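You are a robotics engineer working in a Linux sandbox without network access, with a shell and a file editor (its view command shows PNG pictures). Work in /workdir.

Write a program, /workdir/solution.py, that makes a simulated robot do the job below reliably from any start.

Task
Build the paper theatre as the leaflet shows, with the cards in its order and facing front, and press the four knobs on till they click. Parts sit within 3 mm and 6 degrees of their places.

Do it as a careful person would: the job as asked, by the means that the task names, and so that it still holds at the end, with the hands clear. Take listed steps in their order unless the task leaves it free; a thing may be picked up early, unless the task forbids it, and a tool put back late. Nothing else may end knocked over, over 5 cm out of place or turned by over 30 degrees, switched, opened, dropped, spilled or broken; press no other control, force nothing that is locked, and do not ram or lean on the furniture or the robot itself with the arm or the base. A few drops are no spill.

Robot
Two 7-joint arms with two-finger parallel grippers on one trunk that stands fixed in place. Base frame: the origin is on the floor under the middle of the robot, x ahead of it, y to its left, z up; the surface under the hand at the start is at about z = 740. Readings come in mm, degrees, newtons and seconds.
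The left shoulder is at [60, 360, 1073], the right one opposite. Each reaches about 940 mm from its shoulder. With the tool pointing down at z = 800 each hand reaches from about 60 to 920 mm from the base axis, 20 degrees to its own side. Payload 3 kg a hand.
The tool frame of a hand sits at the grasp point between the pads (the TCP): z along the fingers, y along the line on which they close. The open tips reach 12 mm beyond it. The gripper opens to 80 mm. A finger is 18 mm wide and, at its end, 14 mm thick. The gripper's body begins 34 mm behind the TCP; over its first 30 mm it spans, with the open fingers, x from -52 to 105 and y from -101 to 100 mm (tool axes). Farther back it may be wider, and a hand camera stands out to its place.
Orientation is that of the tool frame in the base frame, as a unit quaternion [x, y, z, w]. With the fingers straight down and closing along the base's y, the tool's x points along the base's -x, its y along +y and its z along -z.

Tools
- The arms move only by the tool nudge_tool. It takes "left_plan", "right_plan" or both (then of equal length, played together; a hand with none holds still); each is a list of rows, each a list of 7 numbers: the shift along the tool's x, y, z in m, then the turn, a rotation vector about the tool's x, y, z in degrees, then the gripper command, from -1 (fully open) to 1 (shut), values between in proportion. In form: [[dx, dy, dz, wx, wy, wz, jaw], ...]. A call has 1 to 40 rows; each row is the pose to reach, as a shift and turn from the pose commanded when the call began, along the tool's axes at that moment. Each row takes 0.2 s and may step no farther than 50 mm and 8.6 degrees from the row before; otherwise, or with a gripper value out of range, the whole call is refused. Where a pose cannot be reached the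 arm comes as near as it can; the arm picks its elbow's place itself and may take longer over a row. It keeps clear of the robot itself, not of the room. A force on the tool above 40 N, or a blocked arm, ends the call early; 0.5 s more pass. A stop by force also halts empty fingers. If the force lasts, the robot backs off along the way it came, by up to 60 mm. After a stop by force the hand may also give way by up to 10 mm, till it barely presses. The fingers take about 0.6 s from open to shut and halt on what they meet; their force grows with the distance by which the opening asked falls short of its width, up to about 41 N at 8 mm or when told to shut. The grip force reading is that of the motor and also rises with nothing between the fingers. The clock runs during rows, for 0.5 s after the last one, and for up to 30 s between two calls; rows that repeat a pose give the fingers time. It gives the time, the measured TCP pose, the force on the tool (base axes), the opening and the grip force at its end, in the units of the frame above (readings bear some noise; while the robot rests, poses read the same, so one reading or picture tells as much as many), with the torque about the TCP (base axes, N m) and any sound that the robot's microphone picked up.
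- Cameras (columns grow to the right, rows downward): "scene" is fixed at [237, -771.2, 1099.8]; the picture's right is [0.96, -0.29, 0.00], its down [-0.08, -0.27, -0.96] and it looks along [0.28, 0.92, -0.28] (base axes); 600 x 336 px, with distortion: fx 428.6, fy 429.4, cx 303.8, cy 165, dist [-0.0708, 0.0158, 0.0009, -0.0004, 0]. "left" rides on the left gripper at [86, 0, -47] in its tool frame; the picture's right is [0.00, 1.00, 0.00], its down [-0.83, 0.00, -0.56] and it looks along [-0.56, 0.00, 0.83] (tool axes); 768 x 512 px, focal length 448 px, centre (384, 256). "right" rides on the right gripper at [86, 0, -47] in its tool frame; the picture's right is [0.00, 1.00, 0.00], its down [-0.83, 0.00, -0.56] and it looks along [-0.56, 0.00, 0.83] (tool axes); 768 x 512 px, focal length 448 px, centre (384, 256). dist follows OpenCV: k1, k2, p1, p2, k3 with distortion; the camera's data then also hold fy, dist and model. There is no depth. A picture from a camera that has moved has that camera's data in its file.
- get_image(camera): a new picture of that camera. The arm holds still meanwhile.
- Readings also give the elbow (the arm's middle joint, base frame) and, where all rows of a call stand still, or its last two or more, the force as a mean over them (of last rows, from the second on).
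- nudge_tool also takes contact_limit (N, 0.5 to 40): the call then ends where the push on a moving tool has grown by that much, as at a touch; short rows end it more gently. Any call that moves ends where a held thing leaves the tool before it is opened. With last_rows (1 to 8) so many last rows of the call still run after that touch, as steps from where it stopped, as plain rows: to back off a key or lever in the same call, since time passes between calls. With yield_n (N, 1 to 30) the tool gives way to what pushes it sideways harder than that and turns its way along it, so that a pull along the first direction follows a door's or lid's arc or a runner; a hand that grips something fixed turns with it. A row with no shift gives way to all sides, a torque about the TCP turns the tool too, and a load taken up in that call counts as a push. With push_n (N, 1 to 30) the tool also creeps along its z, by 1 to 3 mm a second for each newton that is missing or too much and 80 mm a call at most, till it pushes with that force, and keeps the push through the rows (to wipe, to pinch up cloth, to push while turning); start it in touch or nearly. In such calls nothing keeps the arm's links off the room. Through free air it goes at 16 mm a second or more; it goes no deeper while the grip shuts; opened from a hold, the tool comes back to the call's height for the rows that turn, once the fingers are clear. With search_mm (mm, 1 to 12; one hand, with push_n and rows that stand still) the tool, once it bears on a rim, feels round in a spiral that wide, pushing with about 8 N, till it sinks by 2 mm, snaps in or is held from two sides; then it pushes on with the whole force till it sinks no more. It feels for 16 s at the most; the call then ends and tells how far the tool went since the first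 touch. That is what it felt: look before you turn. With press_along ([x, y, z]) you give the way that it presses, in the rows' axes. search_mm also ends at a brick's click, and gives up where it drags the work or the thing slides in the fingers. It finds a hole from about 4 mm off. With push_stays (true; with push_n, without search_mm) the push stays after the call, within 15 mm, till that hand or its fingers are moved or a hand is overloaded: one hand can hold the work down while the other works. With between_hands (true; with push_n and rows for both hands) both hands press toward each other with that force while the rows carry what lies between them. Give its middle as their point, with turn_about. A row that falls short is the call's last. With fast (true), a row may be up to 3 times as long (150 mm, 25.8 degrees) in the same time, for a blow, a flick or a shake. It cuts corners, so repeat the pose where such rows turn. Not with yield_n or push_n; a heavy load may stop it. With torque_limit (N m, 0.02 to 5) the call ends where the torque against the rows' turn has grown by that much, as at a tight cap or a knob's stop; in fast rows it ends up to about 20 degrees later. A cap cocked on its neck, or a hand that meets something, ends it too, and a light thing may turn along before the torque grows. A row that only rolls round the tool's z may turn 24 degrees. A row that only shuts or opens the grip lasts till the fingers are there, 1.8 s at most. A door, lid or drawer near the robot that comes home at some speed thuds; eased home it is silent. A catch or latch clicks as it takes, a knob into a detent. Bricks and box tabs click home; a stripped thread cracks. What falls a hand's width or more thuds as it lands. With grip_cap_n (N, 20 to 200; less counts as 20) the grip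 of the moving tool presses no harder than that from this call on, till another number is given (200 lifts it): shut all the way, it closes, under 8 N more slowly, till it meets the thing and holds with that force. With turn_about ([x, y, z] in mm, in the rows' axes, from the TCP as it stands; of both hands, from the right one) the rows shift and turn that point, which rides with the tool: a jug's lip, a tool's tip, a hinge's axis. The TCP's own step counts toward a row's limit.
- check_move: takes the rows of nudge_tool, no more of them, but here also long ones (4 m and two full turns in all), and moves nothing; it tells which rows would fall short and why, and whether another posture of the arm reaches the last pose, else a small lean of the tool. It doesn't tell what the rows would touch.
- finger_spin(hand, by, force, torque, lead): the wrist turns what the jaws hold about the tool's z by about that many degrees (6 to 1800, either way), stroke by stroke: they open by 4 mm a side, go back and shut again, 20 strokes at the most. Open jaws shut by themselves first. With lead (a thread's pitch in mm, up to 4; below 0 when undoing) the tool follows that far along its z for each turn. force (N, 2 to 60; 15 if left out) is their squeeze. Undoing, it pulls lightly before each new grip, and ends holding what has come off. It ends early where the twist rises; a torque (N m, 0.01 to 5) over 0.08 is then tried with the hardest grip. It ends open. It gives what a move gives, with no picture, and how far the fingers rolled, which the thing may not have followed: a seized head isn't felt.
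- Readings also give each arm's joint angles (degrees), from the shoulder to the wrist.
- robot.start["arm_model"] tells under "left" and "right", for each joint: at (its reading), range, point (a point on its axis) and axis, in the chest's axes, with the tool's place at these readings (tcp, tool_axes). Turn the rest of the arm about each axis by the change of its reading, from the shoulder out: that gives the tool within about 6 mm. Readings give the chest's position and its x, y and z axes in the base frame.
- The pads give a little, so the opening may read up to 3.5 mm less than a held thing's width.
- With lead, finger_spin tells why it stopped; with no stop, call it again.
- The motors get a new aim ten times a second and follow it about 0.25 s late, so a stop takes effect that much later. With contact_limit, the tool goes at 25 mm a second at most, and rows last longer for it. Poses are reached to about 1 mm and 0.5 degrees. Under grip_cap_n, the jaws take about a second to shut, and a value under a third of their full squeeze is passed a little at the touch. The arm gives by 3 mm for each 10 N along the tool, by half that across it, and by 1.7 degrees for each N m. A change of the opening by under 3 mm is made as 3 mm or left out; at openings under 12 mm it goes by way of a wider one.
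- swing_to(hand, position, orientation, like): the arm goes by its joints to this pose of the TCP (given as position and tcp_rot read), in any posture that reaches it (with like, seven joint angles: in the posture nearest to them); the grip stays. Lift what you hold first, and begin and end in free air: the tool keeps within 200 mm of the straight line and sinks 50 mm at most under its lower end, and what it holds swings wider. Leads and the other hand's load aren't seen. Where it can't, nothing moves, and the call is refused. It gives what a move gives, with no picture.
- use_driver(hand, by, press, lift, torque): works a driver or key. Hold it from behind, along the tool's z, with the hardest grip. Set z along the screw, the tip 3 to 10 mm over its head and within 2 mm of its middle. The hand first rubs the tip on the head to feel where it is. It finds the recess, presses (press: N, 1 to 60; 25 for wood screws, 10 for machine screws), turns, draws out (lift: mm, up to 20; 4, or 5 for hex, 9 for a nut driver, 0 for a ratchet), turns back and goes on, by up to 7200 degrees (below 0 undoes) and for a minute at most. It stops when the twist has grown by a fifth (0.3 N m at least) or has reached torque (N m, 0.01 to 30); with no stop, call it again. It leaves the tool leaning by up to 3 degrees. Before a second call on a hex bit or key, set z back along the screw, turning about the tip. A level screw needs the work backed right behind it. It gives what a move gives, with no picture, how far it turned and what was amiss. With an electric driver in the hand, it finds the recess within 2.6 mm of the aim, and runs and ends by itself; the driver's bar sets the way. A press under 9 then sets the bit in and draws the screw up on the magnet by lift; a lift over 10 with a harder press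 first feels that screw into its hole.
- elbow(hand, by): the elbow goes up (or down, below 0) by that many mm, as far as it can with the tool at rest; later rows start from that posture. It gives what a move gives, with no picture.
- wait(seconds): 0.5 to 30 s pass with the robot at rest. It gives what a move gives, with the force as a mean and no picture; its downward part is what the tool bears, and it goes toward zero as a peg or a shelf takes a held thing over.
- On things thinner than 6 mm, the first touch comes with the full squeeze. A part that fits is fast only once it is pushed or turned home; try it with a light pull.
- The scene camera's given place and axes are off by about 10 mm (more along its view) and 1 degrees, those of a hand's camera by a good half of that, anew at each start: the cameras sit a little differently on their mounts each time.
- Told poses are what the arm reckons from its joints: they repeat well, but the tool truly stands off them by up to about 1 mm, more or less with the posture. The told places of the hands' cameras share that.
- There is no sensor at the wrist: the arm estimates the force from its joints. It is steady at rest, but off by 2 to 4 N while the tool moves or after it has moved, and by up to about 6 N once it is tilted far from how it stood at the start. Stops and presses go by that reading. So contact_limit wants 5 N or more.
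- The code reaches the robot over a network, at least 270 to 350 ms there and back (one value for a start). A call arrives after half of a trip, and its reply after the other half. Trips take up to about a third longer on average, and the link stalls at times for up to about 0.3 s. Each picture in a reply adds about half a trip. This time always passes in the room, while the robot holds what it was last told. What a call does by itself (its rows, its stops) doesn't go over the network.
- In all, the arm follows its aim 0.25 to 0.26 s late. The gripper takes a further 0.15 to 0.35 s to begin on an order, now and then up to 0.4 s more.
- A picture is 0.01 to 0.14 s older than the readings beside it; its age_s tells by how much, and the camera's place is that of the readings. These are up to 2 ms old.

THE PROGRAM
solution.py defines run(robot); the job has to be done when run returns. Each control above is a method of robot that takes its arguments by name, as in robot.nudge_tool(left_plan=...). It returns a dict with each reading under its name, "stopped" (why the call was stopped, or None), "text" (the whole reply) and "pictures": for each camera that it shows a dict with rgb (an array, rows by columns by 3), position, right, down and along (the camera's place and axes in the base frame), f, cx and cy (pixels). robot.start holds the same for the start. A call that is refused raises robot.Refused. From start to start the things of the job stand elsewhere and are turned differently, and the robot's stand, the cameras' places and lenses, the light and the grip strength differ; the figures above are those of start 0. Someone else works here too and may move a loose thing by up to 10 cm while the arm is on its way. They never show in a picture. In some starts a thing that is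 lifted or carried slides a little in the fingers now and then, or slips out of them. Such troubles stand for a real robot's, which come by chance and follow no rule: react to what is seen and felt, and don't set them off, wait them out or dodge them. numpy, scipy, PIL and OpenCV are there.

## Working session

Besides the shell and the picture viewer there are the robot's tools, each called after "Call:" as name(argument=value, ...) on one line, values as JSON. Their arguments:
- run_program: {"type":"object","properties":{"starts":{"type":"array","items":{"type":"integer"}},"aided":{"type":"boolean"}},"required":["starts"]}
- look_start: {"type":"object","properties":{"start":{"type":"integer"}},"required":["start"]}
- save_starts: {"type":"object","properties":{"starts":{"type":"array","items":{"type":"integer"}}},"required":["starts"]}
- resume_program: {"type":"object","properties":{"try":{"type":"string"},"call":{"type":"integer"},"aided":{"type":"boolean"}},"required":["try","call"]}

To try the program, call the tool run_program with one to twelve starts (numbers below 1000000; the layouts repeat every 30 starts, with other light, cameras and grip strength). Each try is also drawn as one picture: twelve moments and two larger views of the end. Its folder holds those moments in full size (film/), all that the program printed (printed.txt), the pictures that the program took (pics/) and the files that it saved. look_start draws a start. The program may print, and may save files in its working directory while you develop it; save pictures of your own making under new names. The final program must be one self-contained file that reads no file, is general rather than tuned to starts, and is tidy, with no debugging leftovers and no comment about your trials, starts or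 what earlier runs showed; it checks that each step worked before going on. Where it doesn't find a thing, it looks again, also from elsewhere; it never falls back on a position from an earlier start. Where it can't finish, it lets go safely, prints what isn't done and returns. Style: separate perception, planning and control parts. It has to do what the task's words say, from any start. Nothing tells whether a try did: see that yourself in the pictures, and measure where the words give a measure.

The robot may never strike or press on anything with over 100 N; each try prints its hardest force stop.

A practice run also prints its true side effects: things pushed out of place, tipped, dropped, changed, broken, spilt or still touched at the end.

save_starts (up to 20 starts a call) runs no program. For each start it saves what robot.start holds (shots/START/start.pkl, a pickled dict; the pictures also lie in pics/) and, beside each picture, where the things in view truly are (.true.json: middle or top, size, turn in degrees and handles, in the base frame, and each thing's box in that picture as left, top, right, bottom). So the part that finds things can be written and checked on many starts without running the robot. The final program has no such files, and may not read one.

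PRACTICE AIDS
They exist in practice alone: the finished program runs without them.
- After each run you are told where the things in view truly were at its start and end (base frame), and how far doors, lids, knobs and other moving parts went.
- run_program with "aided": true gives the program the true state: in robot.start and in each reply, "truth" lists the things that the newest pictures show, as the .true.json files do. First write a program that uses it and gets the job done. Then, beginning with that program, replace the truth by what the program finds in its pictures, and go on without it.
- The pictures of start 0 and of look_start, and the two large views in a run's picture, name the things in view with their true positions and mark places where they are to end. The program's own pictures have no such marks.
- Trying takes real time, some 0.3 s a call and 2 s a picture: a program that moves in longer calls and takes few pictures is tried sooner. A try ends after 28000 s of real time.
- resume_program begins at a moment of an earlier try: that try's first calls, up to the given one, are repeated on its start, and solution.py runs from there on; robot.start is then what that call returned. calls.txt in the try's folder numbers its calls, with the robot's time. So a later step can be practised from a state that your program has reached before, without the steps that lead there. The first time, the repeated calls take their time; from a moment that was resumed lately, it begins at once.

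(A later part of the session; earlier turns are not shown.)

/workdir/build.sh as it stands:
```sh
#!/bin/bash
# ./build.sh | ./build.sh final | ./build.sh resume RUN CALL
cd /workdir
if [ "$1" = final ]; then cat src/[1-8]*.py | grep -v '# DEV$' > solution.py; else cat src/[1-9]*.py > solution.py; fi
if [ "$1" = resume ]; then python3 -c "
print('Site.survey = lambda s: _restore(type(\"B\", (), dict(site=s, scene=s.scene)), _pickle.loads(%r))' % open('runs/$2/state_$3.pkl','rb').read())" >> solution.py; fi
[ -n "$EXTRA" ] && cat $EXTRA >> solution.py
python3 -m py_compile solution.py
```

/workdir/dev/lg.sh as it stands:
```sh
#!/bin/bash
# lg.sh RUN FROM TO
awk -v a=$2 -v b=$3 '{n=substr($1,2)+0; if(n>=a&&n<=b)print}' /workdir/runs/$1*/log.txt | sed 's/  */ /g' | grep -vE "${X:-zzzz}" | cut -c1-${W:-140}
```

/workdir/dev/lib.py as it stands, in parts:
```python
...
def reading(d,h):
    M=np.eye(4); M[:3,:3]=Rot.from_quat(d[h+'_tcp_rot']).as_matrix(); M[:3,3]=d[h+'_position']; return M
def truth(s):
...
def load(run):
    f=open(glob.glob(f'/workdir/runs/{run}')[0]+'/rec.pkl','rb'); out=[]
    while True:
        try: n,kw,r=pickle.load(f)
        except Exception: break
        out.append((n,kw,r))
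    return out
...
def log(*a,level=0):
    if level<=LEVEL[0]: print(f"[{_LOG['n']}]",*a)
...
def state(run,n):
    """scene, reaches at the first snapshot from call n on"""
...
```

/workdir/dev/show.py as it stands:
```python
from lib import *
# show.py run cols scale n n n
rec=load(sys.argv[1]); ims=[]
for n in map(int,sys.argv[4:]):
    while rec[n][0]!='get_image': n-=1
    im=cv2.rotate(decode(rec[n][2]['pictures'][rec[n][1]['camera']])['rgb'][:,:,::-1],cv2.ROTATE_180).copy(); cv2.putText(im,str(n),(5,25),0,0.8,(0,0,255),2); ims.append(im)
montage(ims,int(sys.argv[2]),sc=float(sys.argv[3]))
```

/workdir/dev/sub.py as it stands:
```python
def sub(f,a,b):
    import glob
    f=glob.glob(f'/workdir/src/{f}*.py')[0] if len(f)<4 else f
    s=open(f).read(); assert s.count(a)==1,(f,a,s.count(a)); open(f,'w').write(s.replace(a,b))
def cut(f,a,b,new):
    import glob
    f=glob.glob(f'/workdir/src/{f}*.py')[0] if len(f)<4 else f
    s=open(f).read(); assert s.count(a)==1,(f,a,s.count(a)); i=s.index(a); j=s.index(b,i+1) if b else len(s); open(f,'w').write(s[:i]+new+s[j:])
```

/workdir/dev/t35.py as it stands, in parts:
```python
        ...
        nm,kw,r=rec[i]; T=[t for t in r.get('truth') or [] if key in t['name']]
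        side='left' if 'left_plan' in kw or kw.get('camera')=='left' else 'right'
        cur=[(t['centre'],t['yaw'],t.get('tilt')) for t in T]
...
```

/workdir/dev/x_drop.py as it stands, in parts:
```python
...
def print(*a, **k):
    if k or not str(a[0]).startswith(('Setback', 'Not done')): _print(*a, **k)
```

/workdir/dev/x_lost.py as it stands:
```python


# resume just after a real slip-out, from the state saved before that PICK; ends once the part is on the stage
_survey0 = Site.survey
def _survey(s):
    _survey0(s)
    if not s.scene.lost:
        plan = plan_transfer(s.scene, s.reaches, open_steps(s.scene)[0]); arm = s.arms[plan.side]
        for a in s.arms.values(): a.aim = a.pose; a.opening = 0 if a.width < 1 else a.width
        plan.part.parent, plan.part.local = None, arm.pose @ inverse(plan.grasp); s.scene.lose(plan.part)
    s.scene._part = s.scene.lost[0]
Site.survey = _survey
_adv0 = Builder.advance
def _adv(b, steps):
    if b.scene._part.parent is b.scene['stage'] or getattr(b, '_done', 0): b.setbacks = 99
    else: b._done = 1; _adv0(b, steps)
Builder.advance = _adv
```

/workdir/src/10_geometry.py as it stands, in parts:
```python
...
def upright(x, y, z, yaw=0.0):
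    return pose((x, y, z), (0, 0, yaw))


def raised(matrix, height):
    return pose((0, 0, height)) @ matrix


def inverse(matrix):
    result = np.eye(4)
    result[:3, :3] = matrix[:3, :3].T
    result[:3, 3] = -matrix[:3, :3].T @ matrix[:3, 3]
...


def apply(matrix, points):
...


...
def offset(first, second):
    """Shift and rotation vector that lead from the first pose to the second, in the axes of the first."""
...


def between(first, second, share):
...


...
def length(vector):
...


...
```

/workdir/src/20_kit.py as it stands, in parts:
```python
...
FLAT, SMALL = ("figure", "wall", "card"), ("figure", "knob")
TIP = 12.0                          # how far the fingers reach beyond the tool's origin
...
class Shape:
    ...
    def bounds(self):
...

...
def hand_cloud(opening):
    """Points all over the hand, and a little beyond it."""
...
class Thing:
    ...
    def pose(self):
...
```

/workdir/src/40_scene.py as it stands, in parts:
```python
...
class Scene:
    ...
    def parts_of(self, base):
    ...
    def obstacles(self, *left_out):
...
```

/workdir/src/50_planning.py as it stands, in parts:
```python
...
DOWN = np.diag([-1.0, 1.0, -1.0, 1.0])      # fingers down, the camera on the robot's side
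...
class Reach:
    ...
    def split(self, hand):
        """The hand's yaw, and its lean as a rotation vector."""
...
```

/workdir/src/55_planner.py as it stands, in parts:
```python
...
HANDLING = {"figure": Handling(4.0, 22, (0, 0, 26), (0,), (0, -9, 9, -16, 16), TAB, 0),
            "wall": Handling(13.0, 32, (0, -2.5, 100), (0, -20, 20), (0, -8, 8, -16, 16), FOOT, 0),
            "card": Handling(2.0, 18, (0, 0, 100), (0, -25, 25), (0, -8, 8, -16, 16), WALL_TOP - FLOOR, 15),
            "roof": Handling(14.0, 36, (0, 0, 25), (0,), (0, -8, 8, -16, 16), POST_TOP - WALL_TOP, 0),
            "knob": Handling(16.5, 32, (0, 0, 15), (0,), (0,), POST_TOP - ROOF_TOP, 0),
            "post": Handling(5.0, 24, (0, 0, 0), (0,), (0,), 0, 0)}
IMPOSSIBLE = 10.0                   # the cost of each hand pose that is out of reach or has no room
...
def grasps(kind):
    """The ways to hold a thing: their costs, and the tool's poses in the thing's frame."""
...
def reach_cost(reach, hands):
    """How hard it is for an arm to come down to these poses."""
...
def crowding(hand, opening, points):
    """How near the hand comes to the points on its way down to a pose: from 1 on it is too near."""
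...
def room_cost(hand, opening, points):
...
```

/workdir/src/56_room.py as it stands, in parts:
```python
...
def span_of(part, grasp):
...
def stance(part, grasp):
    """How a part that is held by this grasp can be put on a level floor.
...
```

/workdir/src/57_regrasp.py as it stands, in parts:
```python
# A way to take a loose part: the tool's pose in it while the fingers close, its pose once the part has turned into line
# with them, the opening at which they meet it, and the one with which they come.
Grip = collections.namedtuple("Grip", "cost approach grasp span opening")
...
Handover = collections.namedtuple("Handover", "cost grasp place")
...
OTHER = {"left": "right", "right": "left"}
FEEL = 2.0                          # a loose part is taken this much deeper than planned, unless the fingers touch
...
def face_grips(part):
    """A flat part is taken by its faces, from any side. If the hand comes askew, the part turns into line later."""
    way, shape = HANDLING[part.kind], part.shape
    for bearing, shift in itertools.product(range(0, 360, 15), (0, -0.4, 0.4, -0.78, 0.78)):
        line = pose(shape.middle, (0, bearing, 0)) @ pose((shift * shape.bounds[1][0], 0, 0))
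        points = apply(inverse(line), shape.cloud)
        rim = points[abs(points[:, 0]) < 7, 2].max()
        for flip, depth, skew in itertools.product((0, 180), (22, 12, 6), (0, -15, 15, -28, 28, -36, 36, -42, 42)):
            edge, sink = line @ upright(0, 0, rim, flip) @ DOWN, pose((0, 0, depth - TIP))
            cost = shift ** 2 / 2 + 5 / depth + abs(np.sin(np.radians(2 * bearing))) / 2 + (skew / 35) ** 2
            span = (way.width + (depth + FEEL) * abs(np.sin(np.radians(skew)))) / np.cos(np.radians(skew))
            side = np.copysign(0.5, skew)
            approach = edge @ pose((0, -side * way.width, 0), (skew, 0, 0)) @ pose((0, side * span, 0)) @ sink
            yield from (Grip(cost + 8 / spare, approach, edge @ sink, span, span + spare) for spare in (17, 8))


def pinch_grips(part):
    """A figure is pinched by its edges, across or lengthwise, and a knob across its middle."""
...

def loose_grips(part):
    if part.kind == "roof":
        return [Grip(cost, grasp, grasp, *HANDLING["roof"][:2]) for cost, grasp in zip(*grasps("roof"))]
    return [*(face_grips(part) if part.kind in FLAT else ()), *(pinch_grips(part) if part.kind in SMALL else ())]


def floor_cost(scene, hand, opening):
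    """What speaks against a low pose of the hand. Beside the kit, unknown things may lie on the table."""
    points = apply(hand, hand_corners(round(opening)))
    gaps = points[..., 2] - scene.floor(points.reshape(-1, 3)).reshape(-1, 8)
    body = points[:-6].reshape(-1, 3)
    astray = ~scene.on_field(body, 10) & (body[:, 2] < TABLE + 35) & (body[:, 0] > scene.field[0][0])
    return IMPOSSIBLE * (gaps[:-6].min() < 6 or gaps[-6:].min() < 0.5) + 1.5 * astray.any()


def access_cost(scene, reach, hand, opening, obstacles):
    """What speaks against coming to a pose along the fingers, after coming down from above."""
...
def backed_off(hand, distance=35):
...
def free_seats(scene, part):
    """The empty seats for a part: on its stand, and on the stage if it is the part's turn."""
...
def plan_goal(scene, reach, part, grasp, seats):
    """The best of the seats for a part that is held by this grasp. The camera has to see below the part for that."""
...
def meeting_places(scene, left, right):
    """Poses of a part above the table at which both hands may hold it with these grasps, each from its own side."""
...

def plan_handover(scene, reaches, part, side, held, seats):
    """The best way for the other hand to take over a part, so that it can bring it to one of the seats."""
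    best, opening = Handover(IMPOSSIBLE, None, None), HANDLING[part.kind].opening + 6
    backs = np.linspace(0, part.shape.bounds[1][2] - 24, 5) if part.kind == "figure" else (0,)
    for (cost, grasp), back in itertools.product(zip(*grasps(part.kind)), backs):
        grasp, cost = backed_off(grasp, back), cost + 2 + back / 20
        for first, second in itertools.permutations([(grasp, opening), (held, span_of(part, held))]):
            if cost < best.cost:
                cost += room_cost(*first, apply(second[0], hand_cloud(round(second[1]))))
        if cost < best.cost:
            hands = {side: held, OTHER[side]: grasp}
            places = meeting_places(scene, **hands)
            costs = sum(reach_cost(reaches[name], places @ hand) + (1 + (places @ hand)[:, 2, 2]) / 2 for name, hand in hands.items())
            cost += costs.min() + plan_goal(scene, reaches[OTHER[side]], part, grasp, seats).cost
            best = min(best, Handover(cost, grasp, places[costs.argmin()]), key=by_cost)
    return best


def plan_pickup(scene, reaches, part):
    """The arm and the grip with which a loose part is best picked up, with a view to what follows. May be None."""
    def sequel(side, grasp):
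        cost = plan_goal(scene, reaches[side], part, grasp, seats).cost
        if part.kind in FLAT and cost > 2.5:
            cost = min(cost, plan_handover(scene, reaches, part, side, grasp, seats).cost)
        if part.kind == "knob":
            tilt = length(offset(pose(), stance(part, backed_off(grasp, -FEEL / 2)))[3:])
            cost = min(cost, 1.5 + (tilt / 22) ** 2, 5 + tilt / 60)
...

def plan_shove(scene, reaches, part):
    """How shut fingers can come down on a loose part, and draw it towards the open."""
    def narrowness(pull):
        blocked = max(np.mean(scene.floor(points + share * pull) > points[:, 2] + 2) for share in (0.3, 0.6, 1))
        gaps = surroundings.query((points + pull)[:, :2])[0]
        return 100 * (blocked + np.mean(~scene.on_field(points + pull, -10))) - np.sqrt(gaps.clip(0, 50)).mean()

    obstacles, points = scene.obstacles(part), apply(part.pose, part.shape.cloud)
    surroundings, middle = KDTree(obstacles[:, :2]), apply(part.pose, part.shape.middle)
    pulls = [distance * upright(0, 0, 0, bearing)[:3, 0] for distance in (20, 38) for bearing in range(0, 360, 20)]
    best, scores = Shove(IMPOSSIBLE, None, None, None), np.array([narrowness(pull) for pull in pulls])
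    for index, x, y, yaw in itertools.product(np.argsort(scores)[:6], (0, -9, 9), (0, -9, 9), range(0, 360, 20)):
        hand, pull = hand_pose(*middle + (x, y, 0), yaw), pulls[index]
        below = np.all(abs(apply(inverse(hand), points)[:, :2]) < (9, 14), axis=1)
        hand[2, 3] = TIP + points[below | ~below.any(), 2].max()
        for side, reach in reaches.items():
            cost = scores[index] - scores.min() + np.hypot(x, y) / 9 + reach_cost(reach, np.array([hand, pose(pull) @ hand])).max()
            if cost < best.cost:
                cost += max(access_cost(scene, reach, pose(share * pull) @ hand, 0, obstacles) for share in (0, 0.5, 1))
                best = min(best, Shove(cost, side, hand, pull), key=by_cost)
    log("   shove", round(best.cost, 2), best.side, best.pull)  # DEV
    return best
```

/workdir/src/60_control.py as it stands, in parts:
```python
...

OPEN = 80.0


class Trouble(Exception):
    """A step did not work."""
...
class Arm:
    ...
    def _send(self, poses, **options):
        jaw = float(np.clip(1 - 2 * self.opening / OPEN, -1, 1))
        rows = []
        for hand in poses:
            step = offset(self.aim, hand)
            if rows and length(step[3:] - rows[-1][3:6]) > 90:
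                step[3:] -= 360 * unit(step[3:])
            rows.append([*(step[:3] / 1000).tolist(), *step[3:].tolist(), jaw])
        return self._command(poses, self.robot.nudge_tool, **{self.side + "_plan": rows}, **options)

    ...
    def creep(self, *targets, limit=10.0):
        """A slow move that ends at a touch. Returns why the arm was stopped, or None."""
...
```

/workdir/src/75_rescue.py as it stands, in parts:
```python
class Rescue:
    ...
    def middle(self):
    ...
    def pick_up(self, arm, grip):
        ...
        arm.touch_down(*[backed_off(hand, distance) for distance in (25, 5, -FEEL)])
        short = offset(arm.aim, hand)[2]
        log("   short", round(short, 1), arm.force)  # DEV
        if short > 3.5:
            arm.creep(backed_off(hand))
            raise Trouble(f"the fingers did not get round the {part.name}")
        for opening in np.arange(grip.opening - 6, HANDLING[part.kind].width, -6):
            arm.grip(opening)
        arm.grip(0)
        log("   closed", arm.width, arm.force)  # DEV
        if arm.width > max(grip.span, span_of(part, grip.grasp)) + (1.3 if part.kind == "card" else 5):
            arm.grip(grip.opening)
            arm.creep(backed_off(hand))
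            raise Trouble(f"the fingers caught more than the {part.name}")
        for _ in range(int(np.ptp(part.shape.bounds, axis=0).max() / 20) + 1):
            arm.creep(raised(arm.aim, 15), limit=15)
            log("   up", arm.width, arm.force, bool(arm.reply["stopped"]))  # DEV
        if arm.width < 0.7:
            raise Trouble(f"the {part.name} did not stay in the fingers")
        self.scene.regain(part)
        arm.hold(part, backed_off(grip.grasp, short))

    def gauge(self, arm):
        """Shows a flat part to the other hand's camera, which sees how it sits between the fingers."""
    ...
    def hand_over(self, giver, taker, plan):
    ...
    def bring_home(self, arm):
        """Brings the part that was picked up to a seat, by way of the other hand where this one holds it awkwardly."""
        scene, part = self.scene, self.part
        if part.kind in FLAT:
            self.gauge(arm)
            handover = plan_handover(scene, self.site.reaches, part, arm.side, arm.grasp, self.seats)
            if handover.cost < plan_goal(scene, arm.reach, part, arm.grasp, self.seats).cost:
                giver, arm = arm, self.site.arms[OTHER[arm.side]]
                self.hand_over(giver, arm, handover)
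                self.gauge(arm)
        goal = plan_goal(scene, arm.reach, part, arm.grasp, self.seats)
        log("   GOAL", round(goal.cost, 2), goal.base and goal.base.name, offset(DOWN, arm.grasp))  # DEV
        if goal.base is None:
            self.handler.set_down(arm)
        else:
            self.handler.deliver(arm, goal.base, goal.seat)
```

```bash
cd /workdir/dev && cat > t42.py <<'EOF'
from lib import *
for run,n in (('016_start126',73),('018_start136',333),('018_start139',253),('018_start141',126),('018_start144',297),('020_start151',137),('029_start156',149),('029_start162',None),('027_start17',None)):
    rec=load(run)
    ns=[i for i,(nm,kw,r) in enumerate(rec) if 'left the tool' in str(r.get('stopped'))]
    for n in ns[:2]:
        side='left' if 'left_plan' in rec[n][1] else 'right'
        g=max(i for i in range(n) if rec[i][0]=='nudge_tool' and len(rec[i][1].get(side+'_plan',[]))==1)
        print(run,n,np.subtract(rec[n][2][side+'_position'],rec[g][2][side+'_position']))
EOF
python3 t42.py; X="follow|then|try|  at|in hand" W=150 ./lg.sh 029_start162 100 160 | grep -A8 TROUBLE
```

```text
016_start126 73 [104.   18.1 151.7]
018_start136 333 [ -0.1   0.4 133.2]
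018_start139 253 [  0.5  -0.9 140.2]
018_start141 126 [  0.4   0.1 103.9]
018_start144 297 [187.5 177.6 169. ]
020_start151 137 [ -0.9   0.8 145.5]
029_start156 149 [ -0.6  -0.5 144.6]
029_start162 129 [-0.4 -0.1 88.6]
027_start17 230 [  0.3   0.2 112.9]
[129] TROUBLE the wall slipped out of the fingers
[139] LOCATED wall [ 657.66 -150.1 800.47] up [-0. 0.05 1. ] top towards [ 0. -0.05] [31.18 0.84]
[147] LOCATED wall [ 657.87 -150.11 800.22] up [-0. 0.05 1. ] top towards [ 0. -0.05] [33.39 0.84]
[147] PICK wall right 0.65 [ 0. -2.5 -100. -12.56 0. -179.56]
[151] focus 0.84 [-0.25 -0.11 -0.46 2.72 -0.01 -0.05]
[153] gripped 13.1 28.2 [0. 2.6 1.4] [ 0.02 -0.06 -0.06 0.06 0.17 -0.03]
[156] at [ -0.06 -5.06 149.96 -0.01 -0.36 0.31]
[159] at [-0.46 -0.24 19.45 0.11 0.09 -0.17]
[160] lowered [0.51 0.26 0.95 0.15 1.11 0.03] [-0.4 1.7 1.3] False {}
```

```bash
cd /workdir && sed -n 1,212p src/20_kit.py; grep -n "def state" -A12 dev/lib.py
```

```text
# ======================================================================================================================
# The kit: shapes of the parts and their places
# ======================================================================================================================

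TABLE = 740.0
SIGNS = (-1, 1)
FLAT, SMALL = ("figure", "wall", "card"), ("figure", "knob")
TIP = 12.0                          # how far the fingers reach beyond the tool's origin
FLOOR = 18.0                        # top of the stage's plate
TAB = 8.0                           # how deep a figure sits in the plate
FOOT = 10.0                         # how deep a wall sits in it
WALL_LEAN = 2.8                     # a wall that nothing holds leans this far towards its ribs
WALL_TOP = FLOOR - FOOT + 112.0
ROOF_TOP = WALL_TOP + 8.0
POST_TOP = 138.0
BOX_MIDDLE = 16.0                   # walls, cards and roof lie this far behind the middle of the plate
POSTS = [(77.7 * i, BOX_MIDDLE + 42.0 * j) for j in (1, -1) for i in SIGNS]
GROOVES = [45.0 - 15.0 * i for i in range(7)]
SLOTS = [(-52.0, -62.0), (0.0, -62.0), (52.0, -62.0)]
WALL_X = 70.5

# As the leaflet shows them: the figures from left to right and the cards from back to front, with their colours.
FIGURE_COLOURS = {"tree": [(35, 90, 45), (35, 90, 45), (60, 125, 55)],
                  "house": [(170, 135, 35), (170, 135, 35), (150, 50, 30)],
                  "boat": [(35, 50, 115), (200, 190, 175), (200, 190, 175)]}
CARD_COLOURS = {"sky": (240, 150, 40), "cloud": (225, 220, 210), "mountain": (125, 85, 170), "hill": (70, 120, 190),
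                "lake": (55, 160, 160), "meadow": (115, 170, 55), "curtain": (200, 60, 55)}
# Where these colours are: rows of points (distances from the middle, height) and the depth of the face.
PAINT = {"figure": (FIGURE_COLOURS, [((5, 7, 9), 13), ((2, 3, 4), 23), ((2, 3), 31)], 2.2),
         "card": (CARD_COLOURS, [((10, 20, 30, 40, 50, 60), 95)], 1.4)}
LIGHT_WOOD, DARK_WOOD, GREY = (213, 163, 102), (131, 95, 72), 185
# The colours of all things, each at its height on the thing.
COATS = dict(
    stage={0: LIGHT_WOOD}, wall={0: LIGHT_WOOD}, roof={4: LIGHT_WOOD, 13: (215, 75, 65)}, knob={0: (213, 163, 40)},
    **dict.fromkeys(("card rack", "wall stand", "knob strip", "figure stand"), {0: DARK_WOOD}),
    **{name: {0: colour} for name, colour in CARD_COLOURS.items()},
    **{name: dict(zip((13, 23, 31), colours)) for name, colours in FIGURE_COLOURS.items()})
FIGURE_PROFILES = {"tree": [(11, 8), (11, 11), (15, 15.7), (0, 50)],
                   "house": [(14, 8), (14, 27), (16, 27), (0, 42)],
                   "boat": [(11, 8), (17, 17), (14, 17), (0, 46)]}


class Shape:
    """A rigid shape: the edges that show in pictures, the convex solids that hide things, and its colour from above."""

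    def __init__(self, tone=None):
        self.edges = []             # start, end, direction of the darker side (zero where unknown)
        self.rods = []              # upright cylinders: x, y, radius, bottom, top
        self.caps = []              # rounded tops of rods on the z axis: flat radius, height of the rim, rounding
        self.solids = []            # half spaces: outward normals, distances
        self.corners = []
        self.patches = []           # points of the top face, which has the given tone
        self.tone = tone
        self.bevel = 0.0            # how far the edges may show off their lines

    def line(self, start, end, dark=(0, 0, 0)):
        self.edges.append((start, end, dark))

    def ring(self, points, hole=False, trim=0.0):
        points = np.array(points, float)
        for start, end in zip(points, np.roll(points, -1, axis=0)):
            cut = trim * unit(end - start)
            self.line(start + cut, end - cut, hole * unit(points.mean(axis=0) - (start + end) / 2))

    def rectangle(self, x, y, z, half_x, half_y, **style):
        self.ring([(x + i * half_x, y + j * half_y, z) for i, j in ((-1, -1), (1, -1), (1, 1), (-1, 1))], **style)

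    def circle(self, x, y, z, radius, **style):
        self.ring([(x + radius * np.cos(a), y + radius * np.sin(a), z) for a in np.arange(16) * np.pi / 8], **style)

    def solid(self, corners):
        planes = np.unique(ConvexHull(corners).equations.round(6), axis=0)
        self.solids.append((planes[:, :3], -planes[:, 3]))
        self.corners.extend(corners)

    def box(self, xs, ys, zs):
        self.solid(list(itertools.product(xs, ys, zs)))

    def rod(self, x, y, radius, bottom, top, rounding):
        self.rods.append((x, y, radius, bottom, top - rounding))
        levels = ((radius, bottom), (radius, top - rounding), (radius - rounding, top))
        self.solid([(x + r * np.cos(a), y + r * np.sin(a), z) for a in np.arange(8) * np.pi / 4 for r, z in levels])

    def bounds(self):
        return np.min(self.corners, axis=0), np.max(self.corners, axis=0)

    def middle(self):
        return np.mean(self.bounds, axis=0)

    def contains(self, points):
        return np.any([np.all(points @ normals.T <= distances, axis=1) for normals, distances in self.solids], axis=0)

    def hull(self):
        low, high = self.bounds
        return np.vstack([np.eye(3), -np.eye(3)]), np.concatenate([high, -low])

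    def cloud(self):
        """Points along all edges and rods, for judging distances."""
        lines = [edge[:2] for edge in self.edges]
        lines += [((x + i * r, y + j * r, low), (x + i * r, y + j * r, high + 2))
                  for x, y, r, low, high in self.rods for i, j in ((1, 0), (-1, 0), (0, 1), (0, -1))]
        return np.vstack([self.corners] + [np.linspace(a, b, 2 + int(length(np.subtract(b, a)) / 4))
                                           for a, b in lines])


def slab_shape(half_x, half_y, height, tone="dark"):
    shape = Shape(tone)
    shape.bevel = 0.55
    shape.rectangle(0, 0, height, half_x, half_y, trim=3.0)
    shape.box((-half_x, half_x), (-half_y, half_y), (0, height))
    shape.patches = [(x, y, height) for x in np.linspace(5 - half_x, half_x - 5, 2 + int(half_x / 14))
                     for y in np.linspace(5 - half_y, half_y - 5, 2 + int(half_y / 14))]
    return shape


def stage_shape():
    """The front of the stage is towards its -y."""
    shape = slab_shape(90, 80, FLOOR, "light")
    for x, y in SLOTS:
        shape.rectangle(x, y, FLOOR, 8.2, 2.15, hole=True)
    for side in SIGNS:
        shape.rectangle(side * WALL_X, BOX_MIDDLE, FLOOR, 4.15, 54.25, hole=True)
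    for x, y in POSTS:
        shape.rod(x, y, 2.45, FLOOR, POST_TOP, 1.5)
    return shape


def post_tip_shape(height):
    shape = Shape()
    shape.rod(0, 0, 2.45, 0, height, 1.5)
    return shape


def flat_shape(half_outline, thickness):
    """Flat parts stand on their origin, with x along the foot and y through the faces."""
    shape = Shape()
    outline = half_outline + [(-x, z) for x, z in half_outline[::-1] if x]
    faces = (-thickness / 2, thickness / 2)
    for y in faces:
        shape.ring([(x, y, z) for x, z in outline])
    for x, z in outline:
        shape.line(*[(x, y, z) for y in faces])
    for low, high in zip(half_outline, half_outline[1:]):
        if high[1] > low[1]:
            shape.solid([(i * x, y, z) for x, z in (low, high) for i in SIGNS for y in faces])
    return shape


def figure_shape(profile):
    return flat_shape([(6.8, 0), (8, 1.2), (8, TAB)] + profile, 4.1)


def card_shape():
    return flat_shape([(62.5, 0), (65.5, 5), (65.5, 100)], 2.4)


def wall_shape():
    """The ribs are on the -y side, and they taper at the top."""
    shape = flat_shape([(52, 0), (54, 2), (54, 112)], 8)
    borders = [54.0] + [groove + i * 1.4 for groove in GROOVES for i in (1, -1)] + [-54.0]
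    for high, low in zip(borders[::2], borders[1::2]):
        profile = [(low, FOOT), (low, 108), (low + 1.4, 112), (high - 1.4, 112), (high, 108), (high, FOOT)]
        shape.ring([(x, -9, z) for x, z in profile])
        for x, z in profile:
            if z != 108:
                shape.line((x, -9, z), (x, -4, z))
        shape.solid([(x, y, z) for x, z in profile for y in (-9, -3.5)])
    return shape


def roof_shape():
    shape = Shape("light")
    shape.rectangle(0, 0, 8, 90, 60, trim=3.0)
    shape.box((-90, 90), (-13, 13), (0, 8))
    for side in SIGNS:
        shape.rectangle(0, side * 32, 8, 58, 19)
        shape.box((side * 58, side * 90), (-60, 60), (0, 8))
        shape.box((-90, 90), (side * 51, side * 60), (0, 8))
        shape.patches += [(side * x, y, 8) for x in (64, 85) for y in range(-54, 55, 18)]
        shape.patches += [(x, side * 55.5, 8) for x in range(-45, 46, 18)]
    for x, y in POSTS:
        shape.circle(x, y - BOX_MIDDLE, 8, 3.0, hole=True)
    crest = [(-45, 8), (-45, 18), (-20, 36), (0, 40), (20, 36), (45, 18), (45, 8)]
    for y in (-7, 7):
        shape.ring([(x, y, z) for x, z in crest])
    for x in (-45, 45):
        shape.line((x, -7, 8), (x, 7, 8))
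    shape.solid([(x, y, z) for x, z in crest for y in (-7, 7)])
    return shape


def knob_shape():
    shape = Shape()
    shape.rod(0, 0, 8.5, 0, 18, 4)
    shape.caps.append((3, 12.5, 5.5))
    shape.circle(0, 0, 0, 8.55)
    return shape


def leaflet_shape():
    """The leaflet leans back from its lower edge, which runs along x. Only its bulk matters, so it is drawn wide."""
    shape = Shape()
    for z in range(0, 270, 12):
        shape.line((-320, 0.57 * z, z), (320, 0.57 * z, z))
    shape.solid([(x, y, z) for x in (-320, 320) for y, z in ((0, 0), (150, 0), (150, 264))])
    return shape


90:def state(run,n):
91-    """scene, reaches at the first snapshot from call n on"""
92-    d=glob.glob(f'/workdir/runs/{run}')[0]; n=min(k for k in (int(f.split('_')[-1][:-4]) for f in glob.glob(d+'/state_*')) if k>=n)
93-    st=pickle.load(open(f'{d}/state_{n}.pkl','rb')); sc=Scene(); proto={t.kind:t for k in Scene.BASES for t in stocked(k)}; A=st['things']+st.get('lost',[])
94-    T=[Thing(k,figure_shape(FIGURE_PROFILES[m]) if k=='figure' else proto[k].shape,l,None,m) for k,m,p,l,s in A]
95-    for t,(k,m,p,l,s) in zip(T,A): t.parent=None if p is None else T[p]; t.seat=s
96-    sc.things,sc.lost=T[:len(st['things'])],T[len(st['things']):]; sc.field,sc.leaflet=st['field'],Thing('leaflet',leaflet_shape(),st['leaflet'])
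97-    for t in T: t.home=next((sc[k] for k in STANDS if STANDS[k].part==t.kind),None)
98-    start=pickle.load(open(d+'/rec.pkl','rb'))[2]
99-    return sc,{s:Reach(s,start) for s in OTHER}
```

```bash
cd /workdir && sed -n 245,284p src/20_kit.py; cd dev; cat > t43.py <<'EOF'
from lib import *
import collections as C
sc,R=state(sys.argv[1],int(sys.argv[2])); part=sc.lost[0]; print(part.name,part.pose[:3,2],part.pose[:3,3])
obst=sc.obstacles(part); grips=loose_grips(part); why=C.Counter(); ok=[]
for g in grips:
    h=part.pose@g.approach
    if h[2,2]>-0.45: why['flat']+=1; continue
    for s,r in R.items():
        if reach_cost(r,h)>=IMPOSSIBLE: why['reach']+=1; continue
        if floor_cost(sc,h,g.opening)>=10: why['floor']+=1; continue
        if crowding(h,g.opening,obst)>=1: why['room']+=1; continue
        if access_cost(sc,r,h,g.opening,obst)>=10: why['access']+=1; continue
        if crowding(backed_off(h,-FEEL),g.span,obst)>=1: why['between']+=1; continue
        if crowding(g.approach,g.opening,part.shape.cloud)>=1: why['self']+=1; continue
        ok.append((s,offset(DOWN,g.grasp),round(offset(g.grasp,g.approach)[3]),round(g.opening)))
print(why,len(ok)); [print(o) for o in ok[:12]]
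EOF
python3 t43.py 029_start156 173
```

```text
    @property
    def pose(self):
        return self.local if self.parent is None else self.parent.pose @ self.local

    def carries(self, thing):
        return thing is not None and (thing is self or self.carries(thing.parent))

    def footprint(self, place, margin):
        """The corners of what the thing would cover of the table at a place."""
        low, high = self.shape.bounds
        (x0, y0, _), (x1, y1, _) = low - margin, high + margin
        return apply(place, [(x0, y0, 0), (x1, y0, 0), (x1, y1, 0), (x0, y1, 0)])[:, :2].astype(np.float32)

    def attach(self, parent):
        """Lets another carrier take the thing along, from where it is."""
        self.local = self.pose if parent is None else inverse(parent.pose) @ self.pose
        self.parent = parent


# The stands: half length, half width and height; half the size of a slot; the parts in a new kit, and their places.
Stand = collections.namedtuple("Stand", "size slot part shape places")
STANDS = {"card rack": Stand((75, 144.9, 16.8), (66.75, 1.4), "card", card_shape(),
                             [(0, 42 * i, 5) for i in range(-3, 4)]),
          "wall stand": Stand((75, 62.5, 14.6), (4.2, 54.8), "wall", wall_shape(),
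                              [(40 * i, 0, 5, -90 * i) for i in SIGNS]),
          "knob strip": Stand((89.8, 15.8, 9.2), None, "knob", knob_shape(),
                              [(45 * i - 67.5, 0, 10) for i in range(4)]),
          "figure stand": Stand((80.1, 20, 13.7), (8.75, 2.15), "figure", figure_shape(FIGURE_PROFILES["boat"]),
                                [(55 * i, 0, 6) for i in (-1, 0, 1)])}


def stocked(kind):
    """A thing that stands on the table, followed by the parts that it holds in a new kit."""
    if kind not in STANDS:
        return [Thing(kind, stage_shape() if kind == "stage" else roof_shape())]
    size, _, part, shape, places = STANDS[kind]
    stand = Thing(kind, slab_shape(*size))
    return [stand] + [Thing(part, shape, upright(*place), stand) for place in places]


cloud [0.44 0.07 0.89] [660.76 259.8  757.41]
Counter({'flat': 9360, 'reach': 4950, 'room': 1541, 'between': 416, 'floor': 290}) 3
('left', array([ 70.13,   0.  , -47.87,   0.  , -45.  ,   0.  ]), -15, 14)
('left', array([ 74.37,   0.  , -52.12,   0.  , -45.  ,   0.  ]), 0, 10)
('left', array([ 74.37,   0.  , -52.12,   0.  , -45.  ,   0.  ]), -15, 12)
```

```bash
cd /workdir/dev && sed -i 's/round(g.opening)))$/round(g.opening),np.array([g.cost,reach_cost(r,h),access_cost(sc,r,h,g.opening,obst)]),g))/; s/^print(why.*$//' t43.py && cat >> t43.py <<'EOF'
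print(why,len(ok)); seats=free_seats(sc,part)
for o in sorted(ok,key=lambda o:o[4].sum())[:8]:
    print(*o[:-1],np.array([plan_goal(sc,R[o[0]],part,o[-1].grasp,seats).cost,plan_handover(sc,R,part,o[0],o[-1].grasp,seats).cost]))
EOF
python3 t43.py 029_start156 173; python3 show.py 029_start152 2 0.9 32 34
```

```text
cloud [0.44 0.07 0.89] [660.76 259.8  757.41]
Counter({'flat': 9360, 'reach': 4950, 'room': 1541, 'between': 416, 'floor': 290}) 3
left [ 70.13   0.   -47.87   0.   -45.     0.  ] -15 14 [2.4  0.   1.87] [10. 10.]
left [ 74.37   0.   -52.12   0.   -45.     0.  ] 0 10 [2.64 0.   1.98] [10. 10.]
left [ 74.37   0.   -52.12   0.   -45.     0.  ] -15 12 [2.82 0.   1.81] [10. 10.]
```

View /tmp/m.png

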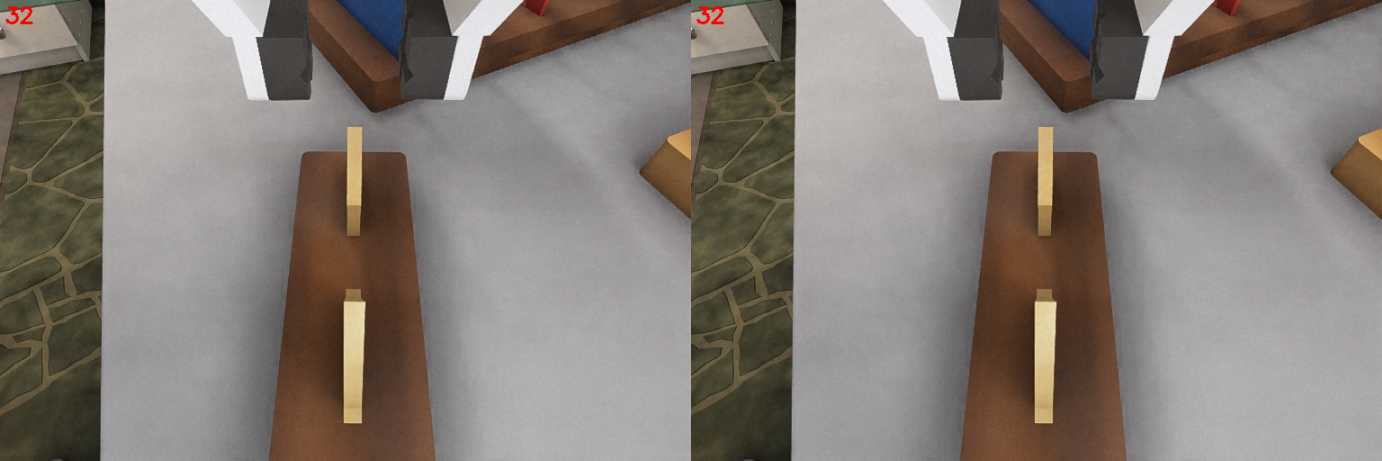

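```bash
cd /workdir/dev && cat >> t43.py <<'EOF'
if os.environ.get('H'):
  held=ok[0][-1].grasp; print(held[:3].round(2))
  for cost,grasp in zip(*grasps('card')):
    cs=[crowding(*a,apply(b[0],hand_cloud(round(b[1])))) for a,b in itertools.permutations([(grasp,24),(held,2)])]
    if max(cs)<2.2:
        hands={'left':held,'right':grasp}; P=meeting_places(sc,**hands)
        costs=sum(reach_cost(R[n],P@h)+(1+(P@h)[:,2,2])/2 for n,h in hands.items())
        print(offset(DOWN,grasp).round(),np.array(cs),costs.min().round(1),round(plan_goal(sc,R['right'],part,grasp,seats).cost,1))
EOF
H=1 python3 t43.py 029_start156 173 | tail -n +6 | head -24
```

```text
[[ -0.71   0.     0.71 -70.13]
 [  0.     1.     0.     0.  ]
 [ -0.71   0.    -0.71  47.87]]
[   0.    0. -100.    0.    0.    0.] [2.12 2.12] 1.8 10.0
[   0.    0. -100.   -0.   -0. -180.] [0. 0.] 0.1 10.0
[   0.    0. -100.    0.   -8.    0.] [2.12 2.12] 1.9 10.0
[   0.    0. -100.   13.   -0. -180.] [0.03 0.07] 0.1 10.0
[   0.    0. -100.    0.    8.    0.] [0.69 2.12] 1.8 10.0
[   0.    0. -100.  -13.    0. -180.] [0. 0.] 0.1 10.0
[   0.    0. -100.   25.   -0. -178.] [0.69 1.14] 0.0 10.0
[   0.    0. -100.    0.   16.    0.] [0.   0.02] 1.6 10.0
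[   0.    0. -100.  -25.    0. -178.] [0. 0.] 0.1 10.0
[  25.    0. -100.    0.    0.    0.] [2.12 2.12] 1.8 10.0
[  25.    0. -100.   -0.   -0. -180.] [0.86 1.1 ] 0.1 10.0
[  25.    0. -100.   13.   -0. -180.] [2.12 2.12] 0.1 10.0
[  25.    0. -100.    0.    8.    0.] [2.12 2.12] 1.7 10.0
[  25.    0. -100.  -13.    0. -180.] [0.01 0.04] 0.1 10.0
[  25.    0. -100.   25.   -0. -178.] [2.12 2.12] 0.0 10.0
[  25.    0. -100.    0.   16.    0.] [0.73 2.12] 1.6 10.0
[  25.    0. -100.  -25.    0. -178.] [0. 0.] 0.2 10.0
[ -25.    0. -100.    0.    0.    0.] [1.1  1.71] 1.8 10.0
[ -25.    0. -100.   -0.   -0. -180.] [0. 0.] 0.1 10.0
[ -25.    0. -100.    0.   -8.    0.] [2.12 2.12] 1.9 10.0
[ -25.    0. -100.   13.   -0. -180.] [0. 0.] 0.1 10.0
```

```bash
cd /workdir/dev && cat > /tmp/e.py <<'EOF'
from sub import *
cut('57','def plan_handover(','def plan_pickup(','''def plan_handover(scene, reaches, part, side, held, takings):
    """The best way for the other hand to take over a part, by one of these grasps with their costs."""
    best, opening = Handover(np.inf, None, None), HANDLING[part.kind].opening + 6
    for cost, grasp in takings[OTHER[side]]:
        pairs = itertools.permutations([(grasp, opening), (held, span_of(part, held))] if cost < best.cost else [])
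        crowd = [crowding(*first, apply(second[0], hand_cloud(round(second[1])))) for first, second in pairs]
        if max(crowd, default=1) < 1:
            hands = {side: held, OTHER[side]: grasp}
            places = meeting_places(scene, **hands)
            costs = sum(reach_cost(reaches[name], places @ hand) + (1 + (places @ hand)[:, 2, 2]) / 2 for name, hand in hands.items())
            if costs.min() < IMPOSSIBLE:
                best = min(best, Handover(cost + sum(crowd) + costs.min(), grasp, places[costs.argmin()]), key=by_cost)
    return best


def plan_takings(scene, reaches, part, seats):
    """For each hand, the grasps by which it may take over a flat part, with the costs of all that follows.

    It brings the part to one of the seats, or else it holds it by another edge while the first hand takes it anew.
    """
    (half_width, _, height), takings, relays = part.shape.bounds[1], {}, {}
    backs = np.linspace(0, height - 24, 5) if part.kind == "figure" else (0,)
    proper = [(cost + back / 20, backed_off(grasp, back)) for cost, grasp in zip(*grasps(part.kind)) for back in backs]
    for side, reach in reaches.items():
        goals = [plan_goal(scene, reach, part, grasp, seats) for _, grasp in proper]
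        takings[side] = [(2 + cost + goal.cost, grasp) for (cost, grasp), goal in zip(proper, goals) if goal.base]
    edges = [pose((x, part.shape.middle[1], z), (0, bearing, 0)) @ upright(0, 0, 0, flip) @ DOWN for flip in (0, 180)
             for x, z, bearing in ((half_width, 25, 90), (-half_width, 25, -90)) if part.kind != "figure"]
    for side in reaches:
        relays[side] = [(2 + plan_handover(scene, reaches, part, side, grasp, takings).cost, grasp) for grasp in edges]
    return {side: sorted(takings[side] + relays[side], key=operator.itemgetter(0)) for side in reaches}


''')
cut('57','def plan_pickup(','def plan_shove(','''def grip_cost(scene, reach, part, grip, obstacles):
    """What speaks against a grip, for want of room: the fingers have to get round the part, and round nothing else."""
    hand = part.pose @ grip.approach
    cost = access_cost(scene, reach, hand, grip.opening, obstacles)
    if cost < IMPOSSIBLE:
        cost += room_cost(backed_off(hand, -FEEL), grip.span, obstacles)
    if cost < IMPOSSIBLE and max(crowding(hand, 0, obstacles), crowding(grip.approach, grip.opening, part.shape.cloud)) < 1:
        return cost
    return np.inf


def plan_pickup(scene, reaches, part):
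    """The arm and the grip with which a loose part is best picked up, with a view to what follows. May be None."""
    def sequel(side, grasp):
        goal = plan_goal(scene, reaches[side], part, grasp, seats)
        cost = goal.cost if goal.base else np.inf
        if part.kind in FLAT and cost > 2.5:
            cost = min(cost, plan_handover(scene, reaches, part, side, grasp, takings()).cost)
        if part.kind == "knob":
            tilt = length(offset(pose(), stance(part, backed_off(grasp, -FEEL / 2)))[3:])
            cost = min(cost, 1.5 + (tilt / 22) ** 2, 5 + tilt / 60)
        return min(cost, 9) if part.kind == "figure" else cost      # small parts can be set down in a better way

    seats, obstacles, grips = free_seats(scene, part), scene.obstacles(part), loose_grips(part)
    takings = functools.cache(lambda: plan_takings(scene, reaches, part, seats))
    hands = part.pose @ np.array([grip.approach for grip in grips])
    costs = np.array([grip.cost for grip in grips]) + 2 * (1 + hands[:, 2, 2]) + IMPOSSIBLE * (hands[:, 2, 2] > -0.45)
    options = [(cost, side, index) for side, reach in reaches.items() for index, cost in enumerate(costs + reach_cost(reach, hands))]
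    best, lowest, sequels = None, np.inf, {}
    for cost, side, index in sorted(option for option in options if option[0] < IMPOSSIBLE):
        grip = grips[index]
        key = side, grip.grasp.tobytes()
        if cost + sequels.get(key, 0) < lowest:
            cost += grip_cost(scene, reaches[side], part, grip, obstacles)
            if cost < lowest and key not in sequels:
                sequels[key] = sequel(side, grip.grasp)
            if cost + sequels.get(key, 0) < lowest:
                best, lowest = (side, grip), cost + sequels[key]
    log("   pickup", round(lowest, 2), best and (best[0], offset(DOWN, best[1].grasp), round(offset(best[1].grasp, best[1].approach)[3]), round(best[1].opening)))  # DEV
    return best


''')
sub('57','(0, -0.4, 0.4, -0.78, 0.78)):','(0, -0.4, 0.4, -0.7, 0.7, -0.85, 0.85, -1, 1)):')
sub('57','''        rim = points[abs(points[:, 0]) < 7, 2].max()
''','''        if min(points[:, 0].max(), -points[:, 0].min()) < 3:
            continue
        rim = points[abs(points[:, 0]) < 7, 2].max()
''')
cut('75','''        if part.kind in FLAT:
            self.gauge(arm)''','''        goal = plan_goal(scene, arm.reach''','''        if part.kind in FLAT:
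            self.gauge(arm)
            takings = plan_takings(scene, self.site.reaches, part, self.seats)
            for _ in range(2):
                handover = plan_handover(scene, self.site.reaches, part, arm.side, arm.grasp, takings)
                if handover.cost < plan_goal(scene, arm.reach, part, arm.grasp, self.seats).cost:
                    giver, arm = arm, self.site.arms[OTHER[arm.side]]
                    self.hand_over(giver, arm, handover)
                    self.gauge(arm)
''')
EOF
PYTHONPATH=. python3 /tmp/e.py; cat > t44.py <<'EOF'
from lib import *
for a in sys.argv[1:]:
    run,n=a.split(':'); sc,R=state(run,int(n)); part=sc.lost[0]; t=time.time(); print(a,part.name,part.pose[:3,2],end=' '); plan_pickup(sc,R,part) or plan_shove(sc,R,part); print('   %.0fs'%(time.time()-t))
EOF
python3 t44.py 029_start156:173
```

```text
029_start156:173 cloud [0.44 0.07 0.89] Traceback (most recent call last):
  File "/workdir/dev/t44.py", line 3, in <module>
    run,n=a.split(':'); sc,R=state(run,int(n)); part=sc.lost[0]; t=time.time(); print(a,part.name,part.pose[:3,2],end=' '); plan_pickup(sc,R,part) or plan_shove(sc,R,part); print('   %.0fs'%(time.time()-t))
                                                                                                                            ~~~~~~~~~~~^^^^^^^^^^^
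  File "/workdir/src/57_regrasp.py", line 176, in plan_pickup
    sequels[key] = sequel(side, grip.grasp)
                   ~~~~~~^^^^^^^^^^^^^^^^^^
  File "/workdir/src/57_regrasp.py", line 158, in sequel
    cost = min(cost, plan_handover(scene, reaches, part, side, grasp, takings()).cost)
                                                                      ~~~~~~~^^
  File "/workdir/src/57_regrasp.py", line 165, in <lambda>
    takings = functools.cache(lambda: plan_takings(scene, reaches, part, seats))
                                      ~~~~~~~~~~~~^^^^^^^^^^^^^^^^^^^^^^^^^^^^^
  File "/workdir/src/57_regrasp.py", line 137, in plan_takings
    relays[side] = [(2 + plan_handover(scene, reaches, part, side, grasp, takings).cost, grasp) for grasp in edges]
                         ~~~~~~~~~~~~~^^^^^^^^^^^^^^^^^^^^^^^^^^^^^^^^^^^^^^^^^^^^
  File "/workdir/src/57_regrasp.py", line 113, in plan_handover
    crowd = [crowding(*first, apply(second[0], hand_cloud(round(second[1])))) for first, second in pairs]
                                                                                  ^^^^^^^^^^^^^
ValueError: not enough values to unpack (expected 2, got 0)
```

```bash
cd /workdir/dev && cat > /tmp/e.py <<'EOF'
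from sub import *
sub('57','''        pairs = itertools.permutations([(grasp, opening), (held, span_of(part, held))] if cost < best.cost else [])
''','''        if cost >= best.cost:
            continue
        pairs = itertools.permutations([(grasp, opening), (held, span_of(part, held))])
''')
sub('57','max(crowd, default=1) < 1','max(crowd) < 1')
EOF
PYTHONPATH=. python3 /tmp/e.py; python3 t44.py 029_start156:173; python3 t43.py 029_start156 173 2>&1 | head -2
```

```text
029_start156:173 cloud [0.44 0.07 0.89] [0]    pickup 11.47 ('left', array([ 73.65,   0.  , -44.92,   0.  , -45.  ,   0.  ]), -15, 12)
   5s
cloud [0.44 0.07 0.89] [660.76 259.8  757.41]
Counter({'flat': 14976, 'reach': 8482, 'room': 2605, 'floor': 649, 'between': 646}) 2
```

```bash
cd /workdir/dev && cat > /tmp/e.py <<'EOF'
from sub import *
cut('57',"# with them, the opening at which","Goal =",'''# with them, the opening at which they meet it, the one with which they come, and how far they have to work their way up.
Grip = collections.namedtuple("Grip", "cost approach grasp span opening climb", defaults=[0.0])
''')
cut('57','def loose_grips(','def floor_cost(','''def shared_grips(part, other):
    """A part may lean on the top of another one that stands in a slot. Then the fingers take both at first."""
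    way, height, relative = HANDLING[part.kind], part.shape.bounds[1][2], inverse(other.pose) @ part.pose
    (x, y, z), depth = apply(relative, (0, way.point[1], height)), height - way.point[2] + TIP
    if abs(relative[0, 0]) > 0.97 and abs(y - way.point[1]) < way.width + 8 and -30 < z - height < 11:
        junction = way.point[1] + np.copysign(way.width / 2, relative[1, 3])
        stood = upright(x, junction, z - height, 180 * (relative[0, 0] < 0)) @ pose((0, -way.point[1], 0))
        span = 2 * (way.width + (depth + FEEL) * abs(relative[1, 2])) / relative[2, 2]
        for cost, grasp in zip(*grasps(part.kind)):
            yield Grip(cost + 2, inverse(relative) @ stood @ grasp, raised(grasp, depth - 8), span, min(span + 8, OPEN),
                       height - z + depth + 2 + 9 * abs(grasp[2, 0]))


def loose_grips(scene, part):
    if part.kind == "roof":
        return [Grip(cost, grasp, grasp, *HANDLING["roof"][:2]) for cost, grasp in zip(*grasps("roof"))]
    grips = list(face_grips(part)) if part.kind in FLAT else []
    if part.kind in SMALL:
        return grips + list(pinch_grips(part))
    return grips + [grip for other in scene.parts_of(part.home) for grip in shared_grips(part, other)]


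''')
sub('57','loose_grips(part)\n','loose_grips(scene, part)\n')
sub('57','''    if cost < IMPOSSIBLE:
        cost += room_cost(backed_off(hand, -FEEL)''','''    if cost < IMPOSSIBLE and grip.climb:
        return cost
    if cost < IMPOSSIBLE:
        cost += room_cost(backed_off(hand, -FEEL)''')
sub('60','OPEN = 80.0\n\n\n','\n')
sub('20','TIP = 12.0 ','OPEN = 80.0                         # the widest opening of the fingers\nTIP = 12.0 ')
sub('75','''        arm.grip(0)
        log("   closed"''','''        arm.grip(0)
        start, strokes = arm.aim, int(np.ceil((grip.climb - short) / 8)) if grip.climb else 0
        for stroke in range(strokes):       # after each stroke, the other part sinks back in its slot
            arm.creep(between(start, raised(hand, grip.climb), (stroke + 1) / strokes), limit=15)
            log("   stroke", arm.width, arm.force)  # DEV
            arm.grip(arm.width + 8)
            arm.grip(0)
        log("   closed"''')
sub('75','backed_off(grip.grasp, short))','backed_off(grip.grasp, 0 if grip.climb else short))')
EOF
PYTHONPATH=. python3 /tmp/e.py; sed -i 's/loose_grips(part)/loose_grips(sc,part)/' t43.py; python3 t44.py 029_start156:173; cd ..; EXTRA=dev/x_lost.py ./build.sh resume 029_start156 141
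```

```text
029_start156:173 cloud [0.44 0.07 0.89] [0]    pickup 2.37 ('left', array([   0.,    0., -104.,    0.,   -8.,    0.]), -23, 24)
   1s
```

Call:
resume_program(try="029_start156", call=149)

```text
start 156: the program ran to its end; ended at 436 s after 55 calls; force stops 0; side effects: none; picture: runs/030_start156/film.png
truly, at the start (base frame, mm): theatre stage middle [737.0, 36.0, 809.0], turned -72.0 degrees; side wall middle [822.0, -172.0, 801.0], turned -59.0 degrees; side wall middle [859.0, -232.0, 801.0], turned 121.0 degrees; sky card middle [868.0, 295.0, 795.0], turned -81.0 degrees; cloud card middle [664.0, 261.0, 795.0], turned -81.0 degrees; mountain card middle [787.0, 281.0, 795.0], turned -81.0 degrees; hill card middle [623.0, 254.0, 795.0], turned -81.0 degrees; lake card middle [747.0, 275.0, 795.0], turned -81.0 degrees; meadow card middle [827.0, 288.0, 795.0], turned -81.0 degrees; curtain card middle [706.0, 268.0, 795.0], turned -81.0 degrees; theatre roof middle [648.0, -195.0, 760.0], turned -91.0 degrees; tree figure middle [550.0, 46.0, 771.0], turned -84.0 degrees; house figure middle [538.0, 156.0, 767.0], turned -84.0 degrees; boat figure middle [544.0, 101.0, 769.0], turned -84.0 degrees; roof knob middle [537.0, -116.0, 759.0], turned -85.0 degrees; roof knob middle [541.0, -161.0, 759.0], turned -85.0 degrees
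truly, at the end (base frame, mm): theatre stage middle [738.0, 38.0, 809.0], turned -73.0 degrees; side wall middle [733.0, 107.0, 804.0], turned -73.0 degrees; side wall middle [773.0, -23.0, 804.0], turned 107.0 degrees; sky card middle [796.0, 55.0, 808.0], turned -73.0 degrees; cloud card middle [781.0, 51.0, 808.0], turned -73.0 degrees; mountain card middle [788.0, 281.0, 795.0], turned -81.0 degrees; hill card middle [622.0, 254.0, 795.0], turned -81.0 degrees; lake card middle [750.0, 275.0, 795.0], turned -81.0 degrees; meadow card middle [830.0, 288.0, 795.0], turned -81.0 degrees; curtain card middle [725.0, 272.0, 800.0], turned -81.0 degrees; theatre roof middle [648.0, -195.0, 760.0], turned -91.0 degrees; tree figure middle [663.0, 69.0, 775.0], turned -72.0 degrees; house figure middle [678.0, 19.0, 771.0], turned -73.0 degrees; boat figure middle [694.0, -30.0, 773.0], turned -73.0 degrees; roof knob middle [537.0, -116.0, 759.0], turned -85.0 degrees; roof knob middle [541.0, -161.0, 759.0], turned -85.0 degrees
Not done: mountain, hill, lake, meadow, curtain, roof, knob, knob, knob, knob
real 110 cpu 10
```

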